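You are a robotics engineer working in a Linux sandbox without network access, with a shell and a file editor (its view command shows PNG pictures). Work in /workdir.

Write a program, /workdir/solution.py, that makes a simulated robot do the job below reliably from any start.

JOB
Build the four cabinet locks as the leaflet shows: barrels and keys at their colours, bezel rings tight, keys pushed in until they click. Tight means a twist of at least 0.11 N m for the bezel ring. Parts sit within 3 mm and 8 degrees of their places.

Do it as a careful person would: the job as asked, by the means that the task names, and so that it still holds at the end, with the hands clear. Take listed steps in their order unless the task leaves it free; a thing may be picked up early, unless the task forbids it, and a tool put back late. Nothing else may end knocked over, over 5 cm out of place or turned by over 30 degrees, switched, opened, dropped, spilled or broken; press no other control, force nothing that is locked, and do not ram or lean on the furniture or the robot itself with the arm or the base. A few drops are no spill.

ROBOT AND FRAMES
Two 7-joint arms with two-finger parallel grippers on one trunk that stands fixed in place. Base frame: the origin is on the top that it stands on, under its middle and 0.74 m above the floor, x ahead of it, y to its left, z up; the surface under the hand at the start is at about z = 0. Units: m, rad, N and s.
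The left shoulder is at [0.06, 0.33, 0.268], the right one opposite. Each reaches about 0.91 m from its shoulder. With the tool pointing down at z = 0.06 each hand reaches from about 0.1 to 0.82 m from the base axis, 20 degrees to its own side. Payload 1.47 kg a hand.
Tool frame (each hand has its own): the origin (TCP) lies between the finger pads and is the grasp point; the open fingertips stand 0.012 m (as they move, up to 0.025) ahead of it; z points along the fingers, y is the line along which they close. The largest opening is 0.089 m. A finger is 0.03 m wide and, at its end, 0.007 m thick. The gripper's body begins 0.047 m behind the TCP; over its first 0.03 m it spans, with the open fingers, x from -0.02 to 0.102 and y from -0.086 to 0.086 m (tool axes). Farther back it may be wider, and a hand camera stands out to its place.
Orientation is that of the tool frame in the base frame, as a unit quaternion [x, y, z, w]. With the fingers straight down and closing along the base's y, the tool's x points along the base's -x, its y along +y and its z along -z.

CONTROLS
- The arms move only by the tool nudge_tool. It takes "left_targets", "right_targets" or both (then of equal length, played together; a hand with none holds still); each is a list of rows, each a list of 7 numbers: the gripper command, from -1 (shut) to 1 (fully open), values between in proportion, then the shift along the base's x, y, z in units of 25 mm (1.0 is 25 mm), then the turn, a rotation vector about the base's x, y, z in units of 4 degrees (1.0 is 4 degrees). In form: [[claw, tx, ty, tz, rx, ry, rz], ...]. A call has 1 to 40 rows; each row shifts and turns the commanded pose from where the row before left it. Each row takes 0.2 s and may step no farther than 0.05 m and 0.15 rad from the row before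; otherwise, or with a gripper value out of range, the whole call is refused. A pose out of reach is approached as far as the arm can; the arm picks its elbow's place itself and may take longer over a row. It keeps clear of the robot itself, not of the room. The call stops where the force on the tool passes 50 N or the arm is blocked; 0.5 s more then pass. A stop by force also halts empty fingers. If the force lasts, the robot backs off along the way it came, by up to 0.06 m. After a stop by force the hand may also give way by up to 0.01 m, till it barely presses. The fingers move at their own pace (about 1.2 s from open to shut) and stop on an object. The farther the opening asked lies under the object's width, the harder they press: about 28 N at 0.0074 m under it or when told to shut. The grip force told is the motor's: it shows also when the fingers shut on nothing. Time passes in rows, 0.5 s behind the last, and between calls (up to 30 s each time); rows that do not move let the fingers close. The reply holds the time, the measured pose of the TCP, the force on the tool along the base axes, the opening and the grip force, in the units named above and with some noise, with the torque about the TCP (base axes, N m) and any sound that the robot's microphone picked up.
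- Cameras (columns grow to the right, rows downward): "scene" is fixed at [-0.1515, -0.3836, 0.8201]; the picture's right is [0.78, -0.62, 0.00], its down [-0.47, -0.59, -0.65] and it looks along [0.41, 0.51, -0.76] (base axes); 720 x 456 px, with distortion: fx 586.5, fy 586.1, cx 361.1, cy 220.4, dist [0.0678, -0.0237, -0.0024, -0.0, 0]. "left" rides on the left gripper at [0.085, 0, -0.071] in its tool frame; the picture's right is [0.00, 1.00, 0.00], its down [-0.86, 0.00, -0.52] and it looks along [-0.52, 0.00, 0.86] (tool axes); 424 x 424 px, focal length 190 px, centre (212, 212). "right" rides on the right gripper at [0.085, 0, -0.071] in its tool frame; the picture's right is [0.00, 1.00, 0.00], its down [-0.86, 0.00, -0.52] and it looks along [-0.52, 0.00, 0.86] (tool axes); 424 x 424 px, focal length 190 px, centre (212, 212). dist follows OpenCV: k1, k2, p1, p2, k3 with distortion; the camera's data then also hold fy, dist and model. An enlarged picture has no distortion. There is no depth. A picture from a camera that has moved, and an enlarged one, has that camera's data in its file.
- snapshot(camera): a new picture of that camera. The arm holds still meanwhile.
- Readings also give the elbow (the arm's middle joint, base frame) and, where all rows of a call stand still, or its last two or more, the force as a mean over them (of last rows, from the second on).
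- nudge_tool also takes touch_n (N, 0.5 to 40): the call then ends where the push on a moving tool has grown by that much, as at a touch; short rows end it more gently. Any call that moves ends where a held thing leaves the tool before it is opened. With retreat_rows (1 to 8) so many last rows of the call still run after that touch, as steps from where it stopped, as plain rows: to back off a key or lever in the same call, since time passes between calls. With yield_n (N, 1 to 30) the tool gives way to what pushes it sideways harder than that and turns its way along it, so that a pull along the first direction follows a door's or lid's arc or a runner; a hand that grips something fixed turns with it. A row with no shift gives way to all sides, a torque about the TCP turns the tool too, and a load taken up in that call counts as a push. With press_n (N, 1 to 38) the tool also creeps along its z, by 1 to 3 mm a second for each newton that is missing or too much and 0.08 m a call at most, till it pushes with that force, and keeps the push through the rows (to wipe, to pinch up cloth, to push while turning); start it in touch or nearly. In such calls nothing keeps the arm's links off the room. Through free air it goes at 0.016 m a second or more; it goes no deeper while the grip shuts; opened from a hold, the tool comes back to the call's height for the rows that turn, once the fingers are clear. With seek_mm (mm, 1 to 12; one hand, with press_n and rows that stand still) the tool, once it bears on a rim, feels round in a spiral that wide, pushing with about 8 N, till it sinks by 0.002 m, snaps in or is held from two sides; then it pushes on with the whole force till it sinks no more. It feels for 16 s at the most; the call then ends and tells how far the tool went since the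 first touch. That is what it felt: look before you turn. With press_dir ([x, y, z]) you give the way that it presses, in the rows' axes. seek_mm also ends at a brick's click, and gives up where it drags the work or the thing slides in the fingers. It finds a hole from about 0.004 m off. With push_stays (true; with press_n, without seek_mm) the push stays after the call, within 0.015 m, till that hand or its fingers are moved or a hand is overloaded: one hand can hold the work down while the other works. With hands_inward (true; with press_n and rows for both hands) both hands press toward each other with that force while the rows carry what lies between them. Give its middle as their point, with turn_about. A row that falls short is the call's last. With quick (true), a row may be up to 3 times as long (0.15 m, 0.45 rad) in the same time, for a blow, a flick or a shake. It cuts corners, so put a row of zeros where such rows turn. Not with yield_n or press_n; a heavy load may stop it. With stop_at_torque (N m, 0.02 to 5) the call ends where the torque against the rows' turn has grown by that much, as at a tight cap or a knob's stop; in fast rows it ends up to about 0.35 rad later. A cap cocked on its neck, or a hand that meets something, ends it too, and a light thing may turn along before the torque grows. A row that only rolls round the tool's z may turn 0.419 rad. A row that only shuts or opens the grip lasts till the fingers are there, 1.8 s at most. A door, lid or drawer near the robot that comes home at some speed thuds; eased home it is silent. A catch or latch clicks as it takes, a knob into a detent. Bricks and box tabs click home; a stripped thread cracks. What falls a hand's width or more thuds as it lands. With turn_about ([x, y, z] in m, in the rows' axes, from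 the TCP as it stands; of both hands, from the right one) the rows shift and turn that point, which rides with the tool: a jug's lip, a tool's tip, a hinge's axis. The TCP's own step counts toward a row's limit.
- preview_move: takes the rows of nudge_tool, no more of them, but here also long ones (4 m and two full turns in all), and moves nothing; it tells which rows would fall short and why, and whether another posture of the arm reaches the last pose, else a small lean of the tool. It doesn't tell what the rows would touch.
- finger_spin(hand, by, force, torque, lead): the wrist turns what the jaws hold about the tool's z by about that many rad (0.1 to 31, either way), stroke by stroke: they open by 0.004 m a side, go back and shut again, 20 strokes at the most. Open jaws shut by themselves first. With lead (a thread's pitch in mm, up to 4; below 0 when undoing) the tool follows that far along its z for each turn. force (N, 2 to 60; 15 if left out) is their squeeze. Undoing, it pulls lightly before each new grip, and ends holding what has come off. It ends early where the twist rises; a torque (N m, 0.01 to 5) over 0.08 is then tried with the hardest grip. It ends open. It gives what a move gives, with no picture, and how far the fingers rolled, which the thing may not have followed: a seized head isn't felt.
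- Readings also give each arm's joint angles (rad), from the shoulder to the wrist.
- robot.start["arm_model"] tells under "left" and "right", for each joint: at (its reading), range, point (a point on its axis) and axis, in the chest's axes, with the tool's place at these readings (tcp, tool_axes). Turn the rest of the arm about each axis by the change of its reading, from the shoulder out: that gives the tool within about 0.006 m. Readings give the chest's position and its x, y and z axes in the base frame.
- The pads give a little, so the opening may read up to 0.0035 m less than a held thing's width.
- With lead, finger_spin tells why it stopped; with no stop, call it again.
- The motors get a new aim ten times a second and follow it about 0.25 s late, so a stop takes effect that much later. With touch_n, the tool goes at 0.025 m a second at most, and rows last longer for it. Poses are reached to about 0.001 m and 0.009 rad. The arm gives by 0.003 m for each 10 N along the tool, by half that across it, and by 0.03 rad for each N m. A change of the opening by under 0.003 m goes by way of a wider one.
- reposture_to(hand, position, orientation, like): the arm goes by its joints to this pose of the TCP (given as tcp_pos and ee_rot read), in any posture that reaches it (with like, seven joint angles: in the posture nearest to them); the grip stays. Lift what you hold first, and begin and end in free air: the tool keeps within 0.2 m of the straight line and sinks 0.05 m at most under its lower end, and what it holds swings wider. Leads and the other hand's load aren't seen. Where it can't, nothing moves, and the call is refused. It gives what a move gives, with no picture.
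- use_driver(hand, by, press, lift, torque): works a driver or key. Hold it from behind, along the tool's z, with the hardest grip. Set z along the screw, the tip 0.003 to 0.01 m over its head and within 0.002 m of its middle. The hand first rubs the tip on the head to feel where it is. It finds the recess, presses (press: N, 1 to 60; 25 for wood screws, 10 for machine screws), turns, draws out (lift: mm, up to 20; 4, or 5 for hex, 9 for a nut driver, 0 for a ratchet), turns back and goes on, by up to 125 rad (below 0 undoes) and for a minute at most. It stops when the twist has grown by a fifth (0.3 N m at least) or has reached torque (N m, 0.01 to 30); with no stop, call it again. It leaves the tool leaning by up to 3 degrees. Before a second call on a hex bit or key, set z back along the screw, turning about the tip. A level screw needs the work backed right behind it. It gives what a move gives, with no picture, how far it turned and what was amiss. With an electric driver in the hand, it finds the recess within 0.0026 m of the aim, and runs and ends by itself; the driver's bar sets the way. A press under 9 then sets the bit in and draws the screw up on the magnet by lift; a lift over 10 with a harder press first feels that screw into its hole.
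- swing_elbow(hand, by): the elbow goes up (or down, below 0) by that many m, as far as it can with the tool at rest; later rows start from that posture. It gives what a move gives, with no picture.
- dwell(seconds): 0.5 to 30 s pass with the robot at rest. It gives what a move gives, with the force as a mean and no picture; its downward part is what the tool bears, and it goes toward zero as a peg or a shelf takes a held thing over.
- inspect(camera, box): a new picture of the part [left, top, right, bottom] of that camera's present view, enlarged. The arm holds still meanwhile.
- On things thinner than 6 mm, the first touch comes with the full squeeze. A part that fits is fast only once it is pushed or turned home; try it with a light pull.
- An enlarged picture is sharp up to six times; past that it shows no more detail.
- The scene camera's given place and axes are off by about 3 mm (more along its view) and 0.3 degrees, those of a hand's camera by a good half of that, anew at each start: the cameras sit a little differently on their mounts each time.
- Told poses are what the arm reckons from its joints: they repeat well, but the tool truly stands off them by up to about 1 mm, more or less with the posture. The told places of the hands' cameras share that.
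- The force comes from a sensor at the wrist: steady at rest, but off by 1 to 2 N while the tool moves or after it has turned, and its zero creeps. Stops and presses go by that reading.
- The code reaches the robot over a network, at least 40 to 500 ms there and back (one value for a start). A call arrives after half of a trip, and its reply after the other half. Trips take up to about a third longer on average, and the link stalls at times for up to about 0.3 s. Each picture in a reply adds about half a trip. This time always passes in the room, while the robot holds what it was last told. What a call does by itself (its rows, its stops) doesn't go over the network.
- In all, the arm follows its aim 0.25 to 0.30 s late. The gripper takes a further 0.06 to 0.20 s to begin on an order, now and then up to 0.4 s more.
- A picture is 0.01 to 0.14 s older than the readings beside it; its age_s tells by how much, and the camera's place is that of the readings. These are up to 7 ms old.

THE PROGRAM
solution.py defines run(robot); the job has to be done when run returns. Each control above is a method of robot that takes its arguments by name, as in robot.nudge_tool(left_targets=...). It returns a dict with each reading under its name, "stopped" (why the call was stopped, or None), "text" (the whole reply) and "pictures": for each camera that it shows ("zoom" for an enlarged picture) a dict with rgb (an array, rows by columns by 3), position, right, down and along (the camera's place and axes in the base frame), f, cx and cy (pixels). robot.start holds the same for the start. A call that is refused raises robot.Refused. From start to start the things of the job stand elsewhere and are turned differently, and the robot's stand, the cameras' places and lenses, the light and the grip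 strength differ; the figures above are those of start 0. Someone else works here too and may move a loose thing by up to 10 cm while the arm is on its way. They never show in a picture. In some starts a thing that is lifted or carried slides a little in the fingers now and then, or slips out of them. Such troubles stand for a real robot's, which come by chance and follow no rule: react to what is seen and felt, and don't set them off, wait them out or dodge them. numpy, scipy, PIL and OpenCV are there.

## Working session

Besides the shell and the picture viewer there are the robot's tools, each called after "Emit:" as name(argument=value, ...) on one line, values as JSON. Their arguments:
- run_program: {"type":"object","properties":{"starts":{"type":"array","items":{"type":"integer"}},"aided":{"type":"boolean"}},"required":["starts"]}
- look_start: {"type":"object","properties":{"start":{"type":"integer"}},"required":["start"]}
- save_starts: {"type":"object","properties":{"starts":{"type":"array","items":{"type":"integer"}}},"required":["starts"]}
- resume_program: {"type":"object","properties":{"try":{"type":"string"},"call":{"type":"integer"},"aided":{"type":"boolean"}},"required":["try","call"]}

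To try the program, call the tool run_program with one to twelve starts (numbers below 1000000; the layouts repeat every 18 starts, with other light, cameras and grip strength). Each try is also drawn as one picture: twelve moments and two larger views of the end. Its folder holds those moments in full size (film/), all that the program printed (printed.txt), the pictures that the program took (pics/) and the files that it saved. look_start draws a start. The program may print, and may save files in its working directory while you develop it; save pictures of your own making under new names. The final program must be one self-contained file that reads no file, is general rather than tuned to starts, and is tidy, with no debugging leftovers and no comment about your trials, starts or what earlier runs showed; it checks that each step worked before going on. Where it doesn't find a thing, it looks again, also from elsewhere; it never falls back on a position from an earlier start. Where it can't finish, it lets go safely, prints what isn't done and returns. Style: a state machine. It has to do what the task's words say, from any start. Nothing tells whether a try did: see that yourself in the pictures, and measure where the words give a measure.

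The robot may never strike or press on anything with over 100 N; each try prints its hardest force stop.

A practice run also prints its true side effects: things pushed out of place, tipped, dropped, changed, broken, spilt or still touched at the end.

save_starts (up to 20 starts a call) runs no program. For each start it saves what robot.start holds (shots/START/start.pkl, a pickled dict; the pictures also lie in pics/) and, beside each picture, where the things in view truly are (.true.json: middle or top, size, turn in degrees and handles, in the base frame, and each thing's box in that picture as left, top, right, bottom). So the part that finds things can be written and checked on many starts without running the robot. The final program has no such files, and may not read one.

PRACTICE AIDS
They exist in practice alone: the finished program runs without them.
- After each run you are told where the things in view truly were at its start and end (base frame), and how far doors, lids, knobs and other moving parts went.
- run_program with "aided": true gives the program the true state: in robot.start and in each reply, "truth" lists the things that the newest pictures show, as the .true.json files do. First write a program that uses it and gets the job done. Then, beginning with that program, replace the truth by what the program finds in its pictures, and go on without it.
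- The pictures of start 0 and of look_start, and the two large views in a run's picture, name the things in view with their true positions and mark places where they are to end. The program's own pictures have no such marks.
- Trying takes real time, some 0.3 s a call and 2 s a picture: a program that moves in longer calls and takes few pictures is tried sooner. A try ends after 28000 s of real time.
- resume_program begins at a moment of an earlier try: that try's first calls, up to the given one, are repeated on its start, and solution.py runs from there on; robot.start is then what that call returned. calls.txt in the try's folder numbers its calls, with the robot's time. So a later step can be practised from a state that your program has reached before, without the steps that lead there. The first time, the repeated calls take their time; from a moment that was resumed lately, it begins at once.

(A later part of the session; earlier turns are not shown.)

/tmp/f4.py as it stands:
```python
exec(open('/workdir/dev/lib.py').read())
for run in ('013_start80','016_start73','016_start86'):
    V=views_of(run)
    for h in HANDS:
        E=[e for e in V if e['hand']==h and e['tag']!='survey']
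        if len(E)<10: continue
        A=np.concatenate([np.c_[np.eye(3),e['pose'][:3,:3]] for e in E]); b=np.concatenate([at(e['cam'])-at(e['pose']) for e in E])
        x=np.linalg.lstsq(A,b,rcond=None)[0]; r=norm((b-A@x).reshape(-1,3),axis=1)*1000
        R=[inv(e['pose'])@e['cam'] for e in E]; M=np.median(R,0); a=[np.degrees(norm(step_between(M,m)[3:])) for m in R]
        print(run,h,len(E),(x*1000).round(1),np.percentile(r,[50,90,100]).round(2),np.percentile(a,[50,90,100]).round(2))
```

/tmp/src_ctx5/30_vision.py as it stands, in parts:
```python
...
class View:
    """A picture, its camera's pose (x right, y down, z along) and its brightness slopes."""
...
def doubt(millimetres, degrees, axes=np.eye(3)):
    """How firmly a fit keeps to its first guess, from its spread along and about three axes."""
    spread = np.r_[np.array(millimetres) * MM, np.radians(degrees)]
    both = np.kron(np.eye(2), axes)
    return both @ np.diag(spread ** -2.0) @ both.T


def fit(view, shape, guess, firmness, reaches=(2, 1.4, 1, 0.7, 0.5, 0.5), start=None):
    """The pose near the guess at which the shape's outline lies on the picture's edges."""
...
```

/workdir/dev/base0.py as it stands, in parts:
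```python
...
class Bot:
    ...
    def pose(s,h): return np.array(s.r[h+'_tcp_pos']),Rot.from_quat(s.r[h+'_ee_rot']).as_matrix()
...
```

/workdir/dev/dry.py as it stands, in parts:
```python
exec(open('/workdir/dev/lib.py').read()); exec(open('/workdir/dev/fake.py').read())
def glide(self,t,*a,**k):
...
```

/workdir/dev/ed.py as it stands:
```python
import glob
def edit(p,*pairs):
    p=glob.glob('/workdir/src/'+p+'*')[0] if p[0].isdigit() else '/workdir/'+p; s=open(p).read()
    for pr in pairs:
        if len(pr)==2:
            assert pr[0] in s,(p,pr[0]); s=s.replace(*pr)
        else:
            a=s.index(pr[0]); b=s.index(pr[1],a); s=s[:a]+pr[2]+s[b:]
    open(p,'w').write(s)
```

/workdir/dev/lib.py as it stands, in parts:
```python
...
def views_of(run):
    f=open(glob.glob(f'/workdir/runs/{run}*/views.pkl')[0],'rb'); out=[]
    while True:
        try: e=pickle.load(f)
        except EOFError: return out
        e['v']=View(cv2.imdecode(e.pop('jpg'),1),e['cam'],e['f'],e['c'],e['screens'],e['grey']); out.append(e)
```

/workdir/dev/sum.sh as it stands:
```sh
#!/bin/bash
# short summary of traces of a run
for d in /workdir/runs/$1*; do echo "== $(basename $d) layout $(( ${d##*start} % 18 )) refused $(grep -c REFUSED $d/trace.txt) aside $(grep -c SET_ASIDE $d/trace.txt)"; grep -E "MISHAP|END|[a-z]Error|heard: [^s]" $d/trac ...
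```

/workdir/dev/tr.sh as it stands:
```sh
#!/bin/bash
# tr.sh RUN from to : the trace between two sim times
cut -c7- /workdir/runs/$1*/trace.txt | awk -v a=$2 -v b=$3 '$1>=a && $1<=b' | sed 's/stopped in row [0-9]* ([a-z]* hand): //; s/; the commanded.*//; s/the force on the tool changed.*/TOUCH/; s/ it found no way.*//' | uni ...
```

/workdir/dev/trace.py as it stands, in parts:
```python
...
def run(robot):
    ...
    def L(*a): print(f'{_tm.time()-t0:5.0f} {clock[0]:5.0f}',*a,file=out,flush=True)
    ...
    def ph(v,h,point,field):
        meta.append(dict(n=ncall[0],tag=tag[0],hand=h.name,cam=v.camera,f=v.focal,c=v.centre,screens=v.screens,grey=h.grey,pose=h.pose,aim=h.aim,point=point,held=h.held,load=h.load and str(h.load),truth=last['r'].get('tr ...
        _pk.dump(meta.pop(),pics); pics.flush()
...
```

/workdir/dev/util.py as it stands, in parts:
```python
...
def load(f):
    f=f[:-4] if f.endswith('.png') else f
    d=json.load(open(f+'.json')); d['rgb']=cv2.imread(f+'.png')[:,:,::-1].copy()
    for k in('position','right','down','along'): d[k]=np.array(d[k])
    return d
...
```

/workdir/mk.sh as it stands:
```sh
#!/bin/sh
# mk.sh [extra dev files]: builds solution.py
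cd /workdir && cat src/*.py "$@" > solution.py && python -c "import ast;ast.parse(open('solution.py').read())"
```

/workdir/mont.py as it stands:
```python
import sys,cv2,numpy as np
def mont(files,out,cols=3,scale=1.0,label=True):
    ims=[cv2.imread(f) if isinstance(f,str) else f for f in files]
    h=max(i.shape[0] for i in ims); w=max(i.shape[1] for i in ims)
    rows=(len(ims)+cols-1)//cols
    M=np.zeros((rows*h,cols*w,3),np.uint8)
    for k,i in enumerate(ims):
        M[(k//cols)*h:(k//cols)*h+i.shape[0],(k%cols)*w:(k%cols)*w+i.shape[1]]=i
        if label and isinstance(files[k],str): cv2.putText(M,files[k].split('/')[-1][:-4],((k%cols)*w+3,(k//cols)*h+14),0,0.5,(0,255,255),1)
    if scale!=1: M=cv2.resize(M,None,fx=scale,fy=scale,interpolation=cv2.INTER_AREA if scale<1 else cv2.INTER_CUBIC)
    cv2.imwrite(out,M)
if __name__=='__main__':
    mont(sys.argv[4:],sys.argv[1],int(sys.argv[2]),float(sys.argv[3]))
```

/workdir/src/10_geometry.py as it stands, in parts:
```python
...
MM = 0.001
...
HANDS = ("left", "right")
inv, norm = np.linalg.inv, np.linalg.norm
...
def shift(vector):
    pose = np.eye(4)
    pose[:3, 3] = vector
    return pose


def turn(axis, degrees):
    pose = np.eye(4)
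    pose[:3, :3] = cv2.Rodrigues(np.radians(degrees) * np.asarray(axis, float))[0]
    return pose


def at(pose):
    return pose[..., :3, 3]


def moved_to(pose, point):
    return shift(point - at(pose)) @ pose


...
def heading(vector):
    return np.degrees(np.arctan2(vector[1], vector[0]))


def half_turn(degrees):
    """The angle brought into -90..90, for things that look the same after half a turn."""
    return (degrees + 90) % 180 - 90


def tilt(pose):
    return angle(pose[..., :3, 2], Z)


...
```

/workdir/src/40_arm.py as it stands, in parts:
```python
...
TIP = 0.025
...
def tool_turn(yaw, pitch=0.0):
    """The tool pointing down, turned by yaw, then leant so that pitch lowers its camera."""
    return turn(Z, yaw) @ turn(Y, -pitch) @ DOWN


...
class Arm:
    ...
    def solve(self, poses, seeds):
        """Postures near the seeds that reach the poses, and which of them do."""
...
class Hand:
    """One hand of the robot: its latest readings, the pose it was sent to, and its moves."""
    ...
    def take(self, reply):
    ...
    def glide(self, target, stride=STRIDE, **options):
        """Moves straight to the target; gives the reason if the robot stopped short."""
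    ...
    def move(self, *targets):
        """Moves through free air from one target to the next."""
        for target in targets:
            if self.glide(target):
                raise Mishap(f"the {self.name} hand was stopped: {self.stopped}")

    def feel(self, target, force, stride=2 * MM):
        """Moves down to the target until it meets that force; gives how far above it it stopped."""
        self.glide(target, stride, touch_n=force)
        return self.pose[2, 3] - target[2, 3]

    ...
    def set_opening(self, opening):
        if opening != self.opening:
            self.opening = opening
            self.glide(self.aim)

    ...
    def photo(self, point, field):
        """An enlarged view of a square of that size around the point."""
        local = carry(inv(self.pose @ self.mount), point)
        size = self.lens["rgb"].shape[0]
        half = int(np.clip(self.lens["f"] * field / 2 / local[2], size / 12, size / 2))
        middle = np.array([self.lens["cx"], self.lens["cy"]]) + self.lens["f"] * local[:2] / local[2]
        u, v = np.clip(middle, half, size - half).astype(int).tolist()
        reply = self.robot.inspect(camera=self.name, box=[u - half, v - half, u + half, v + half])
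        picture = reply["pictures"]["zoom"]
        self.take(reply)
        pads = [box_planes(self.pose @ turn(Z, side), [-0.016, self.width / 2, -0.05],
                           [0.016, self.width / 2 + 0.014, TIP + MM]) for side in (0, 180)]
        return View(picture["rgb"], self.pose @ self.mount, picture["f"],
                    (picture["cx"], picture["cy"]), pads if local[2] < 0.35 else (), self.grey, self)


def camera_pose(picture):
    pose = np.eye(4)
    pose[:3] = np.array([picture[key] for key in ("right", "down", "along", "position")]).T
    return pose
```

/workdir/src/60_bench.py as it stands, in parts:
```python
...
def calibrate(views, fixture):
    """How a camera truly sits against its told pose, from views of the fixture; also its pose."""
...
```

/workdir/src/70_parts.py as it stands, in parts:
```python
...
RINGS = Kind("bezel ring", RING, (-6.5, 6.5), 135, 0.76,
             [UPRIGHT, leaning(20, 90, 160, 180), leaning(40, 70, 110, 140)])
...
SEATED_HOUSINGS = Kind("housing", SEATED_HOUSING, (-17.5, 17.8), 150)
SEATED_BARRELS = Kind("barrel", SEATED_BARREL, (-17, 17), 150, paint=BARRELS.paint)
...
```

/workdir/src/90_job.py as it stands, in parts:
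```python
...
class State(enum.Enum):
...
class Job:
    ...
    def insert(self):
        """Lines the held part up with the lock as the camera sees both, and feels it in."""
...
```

```bash
cd /workdir && cat > /tmp/ed3.py <<'EOF'
import sys; sys.path.insert(0,'/workdir/dev')
from ed import edit
edit('40',('''        """An enlarged view of a square of that size around the point."""
''','''        """An enlarged view of a square of that size around the point, taken once the arm has settled."""
        self.take(self.robot.dwell(seconds=0.5))
'''),('''        reply = self.robot.inspect(camera=self.name, box=[u - half, v - half, u + half, v + half])
        picture = reply["pictures"]["zoom"]
        self.take(reply)
''','''        picture = self.robot.inspect(camera=self.name, box=[u - half, v - half, u + half, v + half])["pictures"]["zoom"]
'''))
edit('dev/trace.py',("cam=v.camera,","cam=v.camera,told=camera_pose(last['r']['pictures']['zoom']),"))
EOF
python /tmp/ed3.py && ./mk.sh dev/trace.py
```

```text
(no output)
```

Emit:
run_program(starts=[94,98])

```text
start 94: the program ran to its end; ended at 1338 s after 827 calls; force stops 0; side effects: none; picture: runs/019_start94/film.png
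truly, at the start (base frame, m): lock housing middle [0.189, -0.053, 0.018], turned -32.0 degrees; red barrel middle [0.376, -0.108, 0.017], turned -1.0 degrees; lock housing middle [0.423, 0.122, 0.018], turned 125.0 degrees; yellow barrel middle [0.129, -0.086, 0.017], turned -110.0 degrees; lock housing middle [0.113, 0.147, 0.018], turned 145.0 degrees; green barrel middle [0.467, -0.23, 0.007], turned -74.0 degrees; lock housing middle [0.126, 0.045, 0.018], turned -96.0 degrees; blue barrel middle [0.336, -0.211, 0.025], turned 47.0 degrees; bezel ring middle [0.202, 0.212, 0.011], turned 93.0 degrees; red key middle [0.299, -0.266, 0.033], turned -90.0 degrees; bezel ring middle [0.309, 0.21, 0.015], turned -39.0 degrees; yellow key middle [0.407, -0.266, 0.033], turned -90.0 degrees; bezel ring middle [0.353, 0.263, 0.015], turned -90.0 degrees; green key middle [0.245, -0.266, 0.033], turned -90.0 degrees; bezel ring middle [0.373, 0.214, 0.015], turned 36.0 degrees; blue key middle [0.353, -0.266, 0.033], turned -90.0 degrees
truly, at the end (base frame, m): lock housing middle [0.296, 0.082, 0.028], turned -93.0 degrees; red barrel middle [0.296, 0.081, 0.032], turned 92.0 degrees; lock housing middle [0.296, 0.026, 0.028], turned 86.0 degrees; yellow barrel middle [0.296, 0.026, 0.032], turned -92.0 degrees; lock housing middle [0.296, -0.085, 0.028], turned 86.0 degrees; green barrel middle [0.296, -0.03, 0.032], turned -86.0 degrees; lock housing middle [0.296, -0.03, 0.028], turned -92.0 degrees; blue barrel middle [0.296, -0.085, 0.032], turned 86.0 degrees; bezel ring middle [0.296, -0.03, 0.045], turned -16.0 degrees; red key middle [0.297, 0.081, 0.049], turned -88.0 degrees; bezel ring middle [0.296, 0.082, 0.045], turned -55.0 degrees; yellow key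 middle [0.296, 0.026, 0.049], turned -93.0 degrees; bezel ring middle [0.296, -0.085, 0.045], turned -129.0 degrees; green key middle [0.297, -0.03, 0.049], turned -86.0 degrees; bezel ring middle [0.296, 0.026, 0.045], turned 17.0 degrees; blue key middle [0.297, -0.085, 0.049], turned -94.0 degrees

start 98: the program ran to its end; ended at 1309 s after 769 calls; force stops 0; side effects: none; picture: runs/019_start98/film.png
truly, at the start (base frame, m): lock housing middle [0.367, 0.103, 0.018], turned 99.0 degrees; red barrel middle [0.293, -0.142, 0.025], turned 86.0 degrees; lock housing middle [0.148, 0.159, 0.018], turned -90.0 degrees; yellow barrel middle [0.098, 0.046, 0.017], turned -134.0 degrees; lock housing middle [0.193, -0.087, 0.018], turned -86.0 degrees; green barrel middle [0.332, -0.16, 0.025], turned -152.0 degrees; lock housing middle [0.304, -0.028, 0.018], turned -109.0 degrees; blue barrel middle [0.228, -0.178, 0.025], turned 157.0 degrees; bezel ring middle [0.139, 0.388, 0.007], turned -115.0 degrees; red key middle [0.249, -0.216, 0.033], turned -90.0 degrees; bezel ring middle [0.226, 0.237, 0.015], turned 117.0 degrees; yellow key middle [0.357, -0.216, 0.033], turned -90.0 degrees; bezel ring middle [0.254, 0.296, 0.015], turned 56.0 degrees; green key middle [0.195, -0.216, 0.033], turned -90.0 degrees; bezel ring middle [0.383, 0.221, 0.012], turned -29.0 degrees; blue key middle [0.303, -0.216, 0.033], turned -90.0 degrees
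truly, at the end (base frame, m): lock housing middle [0.246, -0.036, 0.028], turned 88.0 degrees; red barrel middle [0.246, 0.132, 0.032], turned 89.0 degrees; lock housing middle [0.246, 0.02, 0.028], turned -94.0 degrees; yellow barrel middle [0.246, 0.076, 0.032], turned -88.0 degrees; lock housing middle [0.246, 0.076, 0.028], turned -91.0 degrees; green barrel middle [0.246, 0.019, 0.032], turned -92.0 degrees; lock housing middle [0.246, 0.132, 0.028], turned -94.0 degrees; blue barrel middle [0.246, -0.036, 0.032], turned 91.0 degrees; bezel ring middle [0.246, -0.036, 0.045], turned 139.0 degrees; red key middle [0.247, 0.131, 0.049], turned -90.0 degrees; bezel ring middle [0.246, 0.132, 0.045], turned 91.0 degrees; yellow key middle [0.246, 0.076, 0.049], turned -89.0 degrees; bezel ring middle [0.246, 0.02, 0.045], turned 3.0 degrees; green key middle [0.247, 0.019, 0.049], turned -91.0 degrees; bezel ring middle [0.246, 0.076, 0.045], turned -5.0 degrees; blue key middle [0.246, -0.036, 0.049], turned -90.0 degrees
```

```bash
cd /workdir && dev/sum.sh 019
```

```text
== 019_start94 layout 4 refused 4 aside 3
 1  1338 END mishaps 0 cpu 79 MB 279 [4, 4, 4, 4]
== 019_start98 layout 8 refused 0 aside 0
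 1  1309 END mishaps 0 cpu 80 MB 275 [4, 4, 4, 4]
```

View /workdir/runs/019_start94/film.png

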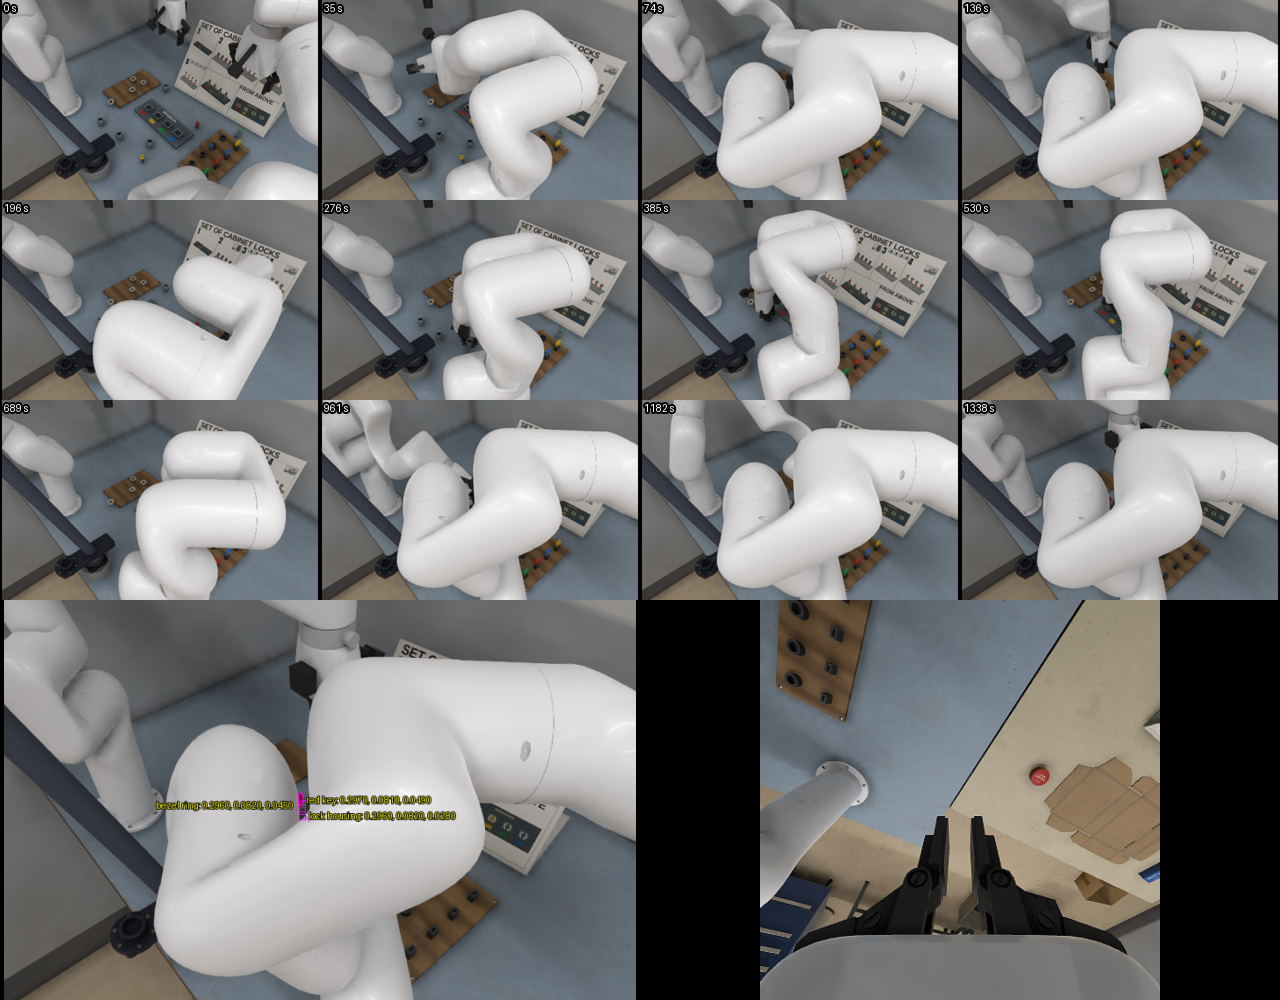

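```bash
cd /workdir && sed -i "s/for run in .*/for run in ('019_start94','019_start98'):/; s/e\['cam'\]/e['told']/g" /tmp/f4.py && timeout 200 python /tmp/f4.py; dev/tr.sh 019_start94 0 2000 | grep -E "note|fit_spin|TURN|PRESS|SET_AS|check|spin f|landed" | cut -c1-140 | sed 's/fingers rolled//; s/the twist at the wrist //' | sed -n '17,200p'; grep -c examined runs/019*/trace.txt
```

```text
019_start94 left 49 [ -0.1   0.5   1.8  85.    0.  -70.5] [0.28 0.47 0.56] [0.09 0.14 0.19]
019_start94 right 73 [ -1.    0.7  -1.6  85.1  -0.  -72.4] [0.23 0.41 0.65] [0.09 0.16 0.19]
019_start98 left 42 [ -0.5   0.1   1.9  85.1   0.  -70.6] [0.28 0.36 0.51] [0.07 0.12 0.13]
019_start98 right 68 [ -1.1  -0.7   0.5  85.1   0.  -70.3] [0.26 0.42 0.61] [0.07 0.1  0.15]
  280   fit_spin 0.74 yaw 59.9
  284   fit_spin 0.56 yaw 1.1
  299   check #208 housing [-0.2, 0.9, 0.7] tilt 0.4 yaw -2.3 0.85
  311   fit_spin 0.76 yaw 34.1
  314   fit_spin 0.63 yaw 0.2
  330   check #237 housing [-0.5, 0.9, 0.6] tilt 0.3 yaw -5.4 0.83
  343   landed off [-0.4, -1.4, -0.5]
  344   fit_spin 0.67 yaw -3.5
  348   fit_spin 0.63 yaw -0.6
  363   check #266 housing [-0.5, 0.5, 0.4] tilt 0.4 yaw -4.1 0.83
  377   fit_spin 0.77 yaw 55.2
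  377 SET_ASIDE #278 blue housing
  378   fit_spin 0.79 yaw 55.3
  394   note #293 housing [209.9, 100.7, 17.5] tilt 0.0 yaw -147.6 0.78
  406   fit_spin 0.74 yaw 32.3
  409   fit_spin 0.62 yaw 0.7
  424   check #322 housing [-0.6, 0.0, 0.5] tilt 0.4 yaw -2.7 0.85
  436   fit_spin 0.79 yaw 89.4
  440   fit_spin 0.81 yaw 3.0
  455   check #351 red barrel [-0.3, 0.8, 1.2] tilt 0.2 yaw 1.1 0.76
  455   fit_spin 0.82 yaw 10.4
  455   fit_spin 0.82 yaw 10.1
  455 TURN_BARREL #351 red red barrel
  458   fit_spin 0.82 yaw 10.2
  481   check #371 red barrel [-0.0, 0.8, 1.2] tilt 0.2 yaw 0.7 0.75
  481   fit_spin 0.82 yaw 3.7
  481   fit_spin 0.82 yaw 4.0
  494   fit_spin 0.83 yaw -19.1
  497   fit_spin 0.81 yaw 2.7
  512   check #400 yellow barrel [0.2, 0.9, 1.2] tilt 1.3 yaw 0.4 0.75
  512   fit_spin 0.83 yaw 9.6
  512   fit_spin 0.84 yaw 10.1
  512 TURN_BARREL #400 yellow yellow barrel
  515   fit_spin 0.83 yaw 9.7
  538   check #420 yellow barrel [0.1, 0.8, 1.4] tilt 0.8 yaw 0.7 0.77
  538   fit_spin 0.84 yaw 3.7
  538   fit_spin 0.83 yaw 3.4
  556   landed off [-1.0, 0.4, -0.8]
  557 SET_ASIDE #433 green green barrel
  571   landed off [-0.4, 1.0, -1.0]
  579   note #448 green barrel [410.1, -140.0, 6.9] tilt 87.2 yaw 179.9 0.71
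  594   fit_spin 0.82 yaw 89.2
  594 SET_ASIDE #460 green green barrel
  595   fit_spin 0.83 yaw 89.1
  626   note #484 green barrel [429.5, -78.9, 17.0] tilt 0.0 yaw -142.2 0.79
  639   fit_spin 0.78 yaw 18.4
  642   fit_spin 0.77 yaw 4.2
  658   check #513 green barrel [0.1, -0.1, 0.8] tilt 0.3 yaw -1.2 0.75
  658   fit_spin 0.82 yaw 6.0
  658   fit_spin 0.81 yaw 5.8
  671   fit_spin 0.74 yaw -42.3
  674   fit_spin 0.76 yaw 3.2
  690   check #542 blue barrel [-0.5, 0.6, 1.0] tilt 0.4 yaw 1.6 0.77
  690   fit_spin 0.83 yaw 0.4
  690   fit_spin 0.83 yaw 0.3
  787   spin : 17.977 | strokes: 7 -2.77 [0.2957, 0.0818, 0.066]
  810   spin : 0.698 | strokes: 2 | stopped: rose to the torque asked for 0.457 [0.2958, 0.0819, 0.0655
  818   check #582 bezel ring [1.0, -0.7, 1.3] tilt 0.6 yaw -0.1 0.90
  912   spin : 17.453 | strokes: 7 -2.648 [0.2962, 0.0254, 0.066]
  936   spin : 1.606 | strokes: 3 | stopped: rose to the torque asked for -1.237 [0.2962, 0.0258, 0.065
  944   check #621 bezel ring [0.9, -1.1, 1.2] tilt 0.6 yaw 0.8 0.88
 1046   spin : 17.279 | strokes: 7 -2.559 [0.296, -0.0291, 0.0664]
 1071   spin : 1.641 | strokes: 3 | stopped: rose to the torque asked for -0.258 [0.2961, -0.0289, 0.06
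 1079   check #666 bezel ring [0.6, 0.2, 1.4] tilt 0.6 yaw -0.3 0.88
 1182   spin : 18.972 | strokes: 8 | stopped: rose to the torque asked for -1.276 [0.2963, -0.0859, 0.0
 1191   check #704 bezel ring [0.2, -0.2, 1.5] tilt 0.6 yaw -1.0 0.90
 1209   fit_spin 0.82 yaw 3.0
 1224   check #733 red key [1.9, -0.8, -0.3] tilt 0.9 yaw 2.2 0.80
 1244   fit_spin 0.83 yaw -1.9
 1261   check #763 yellow key [-0.4, 0.4, 0.4] tilt 2.1 yaw -3.0 0.80
 1281   fit_spin 0.82 yaw 4.0
 1297   check #793 green key [1.4, 0.2, -1.6] tilt 2.8 yaw 3.2 0.71
 1316   fit_spin 0.80 yaw -3.3
 1331   check #823 blue key [-0.5, 1.1, 0.0] tilt 3.9 yaw -3.9 0.76
runs/019_start94/trace.txt:19
runs/019_start98/trace.txt:16
```

```bash
cd /workdir && cat > /tmp/f5.py <<'EOF'
exec(open('/workdir/dev/lib.py').read())
for run,F in (('019_start94',shift([.296,-.002,0])),('019_start98',shift([.246,.048,0]))):
    V=views_of(run); st=pickle.load(open('/workdir/shots/0/start.pkl','rb'))
    for h in HANDS:
        C=[e for e in V if e['hand']==h and e['tag']=='survey' and abs(e['point'][2]-.016)<1e-6 and norm(e['point']-at(F))<.025]
        E=[e for e in V if e['hand']==h and e['tag']=='check' and e['point'][2]<.05]
        for mode in ('told','pose'):
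            M=inv(C[0]['pose'])@C[0]['told']
            if mode=='pose':
                d=json.load(open(f'/workdir/runs/{run}/pics/000_{h}.json'))
            cam=lambda e: e['told'] if mode=='told' else e['cam']
            for e in C: e['v'].camera=cam(e)
            skew,f=calibrate([e['v'] for e in C],F)
            if mode=='pose': skew=np.eye(4)
            A=[];b=[]
            for e in E:
                v=View(e['v'].rgb,cam(e)@skew,e['f'],e['c'],e['screens'],e['grey']); k={275:SEATED_HOUSINGS,320:SEATED_BARRELS,445:RINGS}[round(e['point'][2]*1e4)]
                p=shift(e['point']); q=fit(v,k.shape,p,doubt((4,4,.1),(.3,.3,3)))
                A.append(np.c_[np.eye(2),e['pose'][:2,:2]]); b.append((at(q)-at(p))[:2])
            if len(E)>3:
                A=np.concatenate(A); b=np.concatenate(b); x=np.linalg.solve(A.T@A+.05*np.eye(4),A.T@b)
                print(run,h,mode,len(C),len(E),'fix',(at(f)*1000).round(1),'base',(x[:2]*1000).round(2),'tool',(x[2:]*1000).round(2),'res',(np.std(b-A@x)*1000).round(2),'mount',(at(inv(C[0]['pose'])@cam(C[0])@skew)*1000).round(1))
EOF
timeout 300 python /tmp/f5.py; grep -E "check|load" runs/019_start98/trace.txt | cut -c14-80 | awk 'NR%3!=2' | paste - - 
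```

```text
019_start94 left told 6 8 fix [295.9  -1.3   0. ] base [0.39 0.49] tool [-0.18 -0.17] res 0.39 mount [ 82.6  -1.7 -71.1]
019_start94 left pose 6 8 fix [295.9  -2.3   0. ] base [ 0.53 -0.24] tool [-0.16 -0.12] res 0.4 mount [ 85.1   0.2 -72.5]
019_start94 right told 6 20 fix [293.9  -0.3  -0. ] base [-0.44  0.52] tool [0.05 0.11] res 0.43 mount [ 85.2   0.8 -71.5]
019_start94 right pose 6 20 fix [294.9  -1.3  -0. ] base [-0.34  0.46] tool [-0.11  0.02] res 0.26 mount [ 86.2   0.5 -70.7]
019_start98 left told 6 8 fix [246.   48.9  -0. ] base [-0.26  0.07] tool [-0.17  0.05] res 0.25 mount [ 84.    3.1 -72. ]
019_start98 left pose 6 8 fix [246.5  48.9  -0. ] base [0.05 0.04] tool [ 0.02 -0.03] res 0.25 mount [ 85.6   0.2 -72.6]
019_start98 right told 6 22 fix [244.5  47.4  -0. ] base [-0.92 -0.67] tool [ 0.21 -0.02] res 0.36 mount [ 86.3  -0.4 -71.4]
019_start98 right pose 6 22 fix [245.5  48.2  -0. ] base [-0.53 -0.33] tool [-0.07 -0.03] res 0.39 mount [ 86.2  -0.7 -70.7]
 load #191 [-0.2, 0.0, -0.1] swing 0.5 True	 check #208 housing [-0.7, -0.1, 0.5] tilt 0.4 yaw -0.6 0.83
 load #220 [-0.2, -0.0, -0.1] swing 0.1 True	 check #237 housing [-0.2, -0.1, 0.3] tilt 0.4 yaw -6.4 0.84
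 load #249 [-1.1, 0.0, 0.5] swing 0.3 True	 check #266 housing [-0.8, 0.1, 0.3] tilt 0.2 yaw -0.8 0.82
 load #278 [-0.4, 0.0, 0.1] swing 0.1 True	 check #313 housing [-0.9, -0.7, 0.3] tilt 0.3 yaw -5.1 0.85
 load #325 [-0.1, 0.1, -0.2] swing 0.5 True	 check #342 red barrel [-0.4, 0.3, 1.2] tilt 0.5 yaw 2.2 0.80
 load #354 [-0.1, 0.0, -0.2] swing 1.0 True	 check #371 yellow barrel [-0.1, 0.3, 1.3] tilt 0.4 yaw -0.6 0.83
 check #391 yellow barrel [0.1, 0.3, 1.1] tilt 0.4 yaw -0.9 0.78	 load #407 [-0.0, 0.0, 0.1] swing 0.2 True
 check #420 green barrel [-0.7, 0.1, 0.9] tilt 0.4 yaw -1.6 0.74	 load #453 [-0.1, 0.1, 0.0] swing 0.5 True
 load #457 [-0.1, 0.0, 0.1] swing 0.1 True	 check #490 blue barrel [-0.1, -0.6, 1.4] tilt 0.5 yaw -1.1 0.77
 load #503 [-0.6, 0.0, 0.1] swing 1.3 False	 check #530 bezel ring [-0.6, -0.9, 1.5] tilt 0.6 yaw -0.9 0.87
 load #542 [-0.2, 0.0, 0.1] swing 0.1 False	 check #568 bezel ring [-0.4, -1.0, 1.1] tilt 1.1 yaw -1.5 0.85
 load #581 [-0.2, -0.0, -0.1] swing 0.5 False	 check #608 bezel ring [0.3, -0.5, 1.3] tilt 0.9 yaw 1.2 0.90
 load #620 [-0.4, -0.1, -0.4] swing 0.4 False	 check #647 bezel ring [0.2, 0.2, 1.5] tilt 0.8 yaw 0.1 0.91
 load #659 [-1.1, 0.2, 0.5] swing 0.1 True	 check #676 red key [0.8, -0.3, -0.8] tilt 1.3 yaw 0.1 0.84
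 load #689 [-0.2, 0.2, -0.5] swing 0.2 True	 check #706 yellow key [-0.7, -0.5, 0.8] tilt 1.1 yaw 1.1 0.79
 load #719 [-1.0, -0.4, 0.1] swing 0.3 True	 check #736 green key [0.6, -0.6, -0.4] tilt 2.4 yaw -0.5 0.80
 load #748 [-0.2, -0.3, -0.3] swing 0.0 True	 check #765 blue key [0.4, 0.3, 0.4] tilt 1.0 yaw -0.2 0.82
```

```bash
cd /workdir && cat > /tmp/ed3.py <<'EOF'
import sys; sys.path.insert(0,'/workdir/dev')
from ed import edit
edit('90',('SLOT_LEAD = 3 ','SLOT_LEAD = 2 '),('0.032, 0.032,','0.032, 0.0323,'),('0.0485, 0.0445,','0.0485, 0.045,'),
('norm(at(error)[:2]) > 3 * MM or tilt(error) > 8','norm(at(error)[:2]) > 4 * MM or tilt(error) > 10'),('2.3 * MM or not','2.4 * MM or not'),
('''            remedy = State.TURN_BARREL if abs(half_turn(heading((inv(place) @ slot)[:3, 0]))) > 4 else None
''','''            if abs(half_turn(heading((inv(place) @ slot)[:3, 0]))) > 2.5 + lock.failures / 2:
                remedy = State.TURN_BARREL
'''))
EOF
python /tmp/ed3.py; grep -n -E "CHECK.*ring" runs/019_start98/trace.txt; cat > dev/x5.py <<'EOF'


def run(robot):
    out=open('log.txt','w'); L=lambda *a:print(*a,file=out,flush=True)
    class H(Hand):
        def __init__(s,name):
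            s.robot,s.name=robot,name; s.take(robot.dwell(seconds=.5)); s.aim=s.pose; s.opening=s.width; s.span=0
        def take(s,r): s.r=r; return Hand.take(s,r)
    h=min([H('left'),H('right')],key=lambda h:h.pose[2,3]); L(h.name)
    tz=lambda:h.r[h.name+'_torque'][2]
    def yaws(p):
        T=robot.snapshot(camera=h.name)['truth']; return [(t['name'][-4:],t['yaw'],t['centre'][2]) for t in T if norm(np.array(t['centre'][:2])-p[:2])<.01]
    h.move(moved_to(h.aim,np.r_[at(h.aim)[:2],.16])); h.set_opening(.038)
    for k,y in enumerate((.1325,.0765,.0205,-.0355)):
        p=np.array([.2455,y-.0003,.0415+TIP]); g=shift(p)@tool_turn(-50)
        h.move(shift(.06*Z)@g); L('ring',k,yaws(p)); h.move(shift(.03*Z)@g); h.feel(g,4,.004); t0=tz(); h.set_opening(0); T=[]
        s=-1 if k%2==0 else 1
        for i in range(22):
            h.glide(h.aim@turn(Z,1.5*s)); T.append(round(tz()-t0,3))
            if abs(T[-1])>.26: break
        L(' undo' if s<0 else ' tighten',T); h.set_opening(.038); L(' zero',t0,tz()); h.move(shift(.06*Z)@h.aim); L('  ',yaws(p))
EOF
./mk.sh dev/x5.py
```

```text
225:  692   775 CHECK #524 red bezel ring
244:  798   889 CHECK #562 yellow bezel ring
264:  917  1021 CHECK #602 green bezel ring
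284: 1041  1152 CHECK #641 blue bezel ring
```

Emit:
resume_program(try="019_start98", call=646, aided=true)

```text
start 98: the program ran to its end; ended at 1260 s after 100 calls; force stops 0; side effects: none; picture: runs/020_start98/film.png
truly, at the start (base frame, m): lock housing middle [0.367, 0.103, 0.018], turned 99.0 degrees; red barrel middle [0.293, -0.142, 0.025], turned 86.0 degrees; lock housing middle [0.148, 0.159, 0.018], turned -90.0 degrees; yellow barrel middle [0.098, 0.046, 0.017], turned -134.0 degrees; lock housing middle [0.193, -0.087, 0.018], turned -86.0 degrees; green barrel middle [0.332, -0.16, 0.025], turned -152.0 degrees; lock housing middle [0.304, -0.028, 0.018], turned -109.0 degrees; blue barrel middle [0.228, -0.178, 0.025], turned 157.0 degrees; bezel ring middle [0.139, 0.388, 0.007], turned -115.0 degrees; red key middle [0.249, -0.216, 0.033], turned -90.0 degrees; bezel ring middle [0.226, 0.237, 0.015], turned 117.0 degrees; yellow key middle [0.357, -0.216, 0.033], turned -90.0 degrees; bezel ring middle [0.254, 0.296, 0.015], turned 56.0 degrees; green key middle [0.195, -0.216, 0.033], turned -90.0 degrees; bezel ring middle [0.383, 0.221, 0.012], turned -29.0 degrees; blue key middle [0.303, -0.216, 0.033], turned -90.0 degrees
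truly, at the end (base frame, m): lock housing middle [0.246, -0.036, 0.028], turned 86.0 degrees; red barrel middle [0.246, 0.132, 0.032], turned 98.0 degrees; lock housing middle [0.246, 0.02, 0.028], turned -86.0 degrees; yellow barrel middle [0.246, 0.076, 0.032], turned -92.0 degrees; lock housing middle [0.246, 0.076, 0.028], turned -94.0 degrees; green barrel middle [0.246, 0.02, 0.032], turned -83.0 degrees; blue barrel middle [0.246, -0.036, 0.032], turned 88.0 degrees; bezel ring middle [0.246, -0.036, 0.045], turned 137.0 degrees; red key middle [0.249, -0.216, 0.033], turned -90.0 degrees; bezel ring middle [0.246, 0.132, 0.045], turned 114.0 degrees; yellow key middle [0.357, -0.216, 0.033], turned -90.0 degrees; bezel ring middle [0.246, 0.02, 0.045], turned 24.0 degrees; green key middle [0.195, -0.216, 0.033], turned -90.0 degrees; bezel ring middle [0.246, 0.076, 0.045], turned -9.0 degrees; blue key middle [0.303, -0.216, 0.033], turned -90.0 degrees; cabinet lock leaflet middle [0.568, 0.104, 0.133], turned -92.0 degrees
```

```bash
cd /workdir; cat runs/020*/log.txt
```

```text
left
ring 0 [('rrel', 89.0, 0.032), ('sing', -94.0, 0.028), ('ring', 91.0, 0.045)]
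 undo [-0.01, -0.02, -0.02, -0.01, -0.01, -0.02, -0.01, -0.04, -0.09, -0.12, -0.14, -0.18, -0.18, -0.21, -0.23, -0.19, -0.19, -0.19, -0.19, -0.17, -0.15, -0.15]
 zero 0.01 0.01
   [('rrel', 98.0, 0.032), ('sing', -86.0, 0.028), ('ring', 114.0, 0.045)]
ring 1 [('rrel', -89.0, 0.032), ('sing', -91.0, 0.028), ('ring', -5.0, 0.045)]
 tighten [0.0, 0.01, 0.11, 0.11, 0.21, 0.2, 0.24, 0.28]
 zero 0.0 0.0
   [('rrel', -92.0, 0.032), ('sing', -94.0, 0.028), ('ring', -9.0, 0.045)]
ring 2 [('sing', -94.0, 0.028), ('rrel', -91.0, 0.032), ('ring', 3.0, 0.045)]
 undo [0.0, -0.01, -0.01, -0.01, -0.01, -0.08, -0.06, -0.06, -0.01, -0.06, -0.11, -0.14, -0.19, -0.19, -0.17, -0.18, -0.19, -0.2, -0.18, -0.17, -0.16, -0.13]
 zero 0.0 -0.01
   [('sing', -86.0, 0.028), ('rrel', -83.0, 0.032), ('ring', 24.0, 0.045)]
ring 3 [('sing', 88.0, 0.028), ('rrel', 90.0, 0.032), ('ring', 139.0, 0.045)]
 tighten [-0.01, 0.04, -0.01, 0.02, 0.07, 0.11, 0.16, 0.2, 0.23, 0.23, 0.26, 0.27]
 zero 0.01 -0.01
   [('sing', 86.0, 0.028), ('rrel', 88.0, 0.032), ('ring', 137.0, 0.045)]
```

```bash
cd /workdir && ./mk.sh dev/trace.py && cp -r src /tmp/src_021
```

```text
(no output)
```

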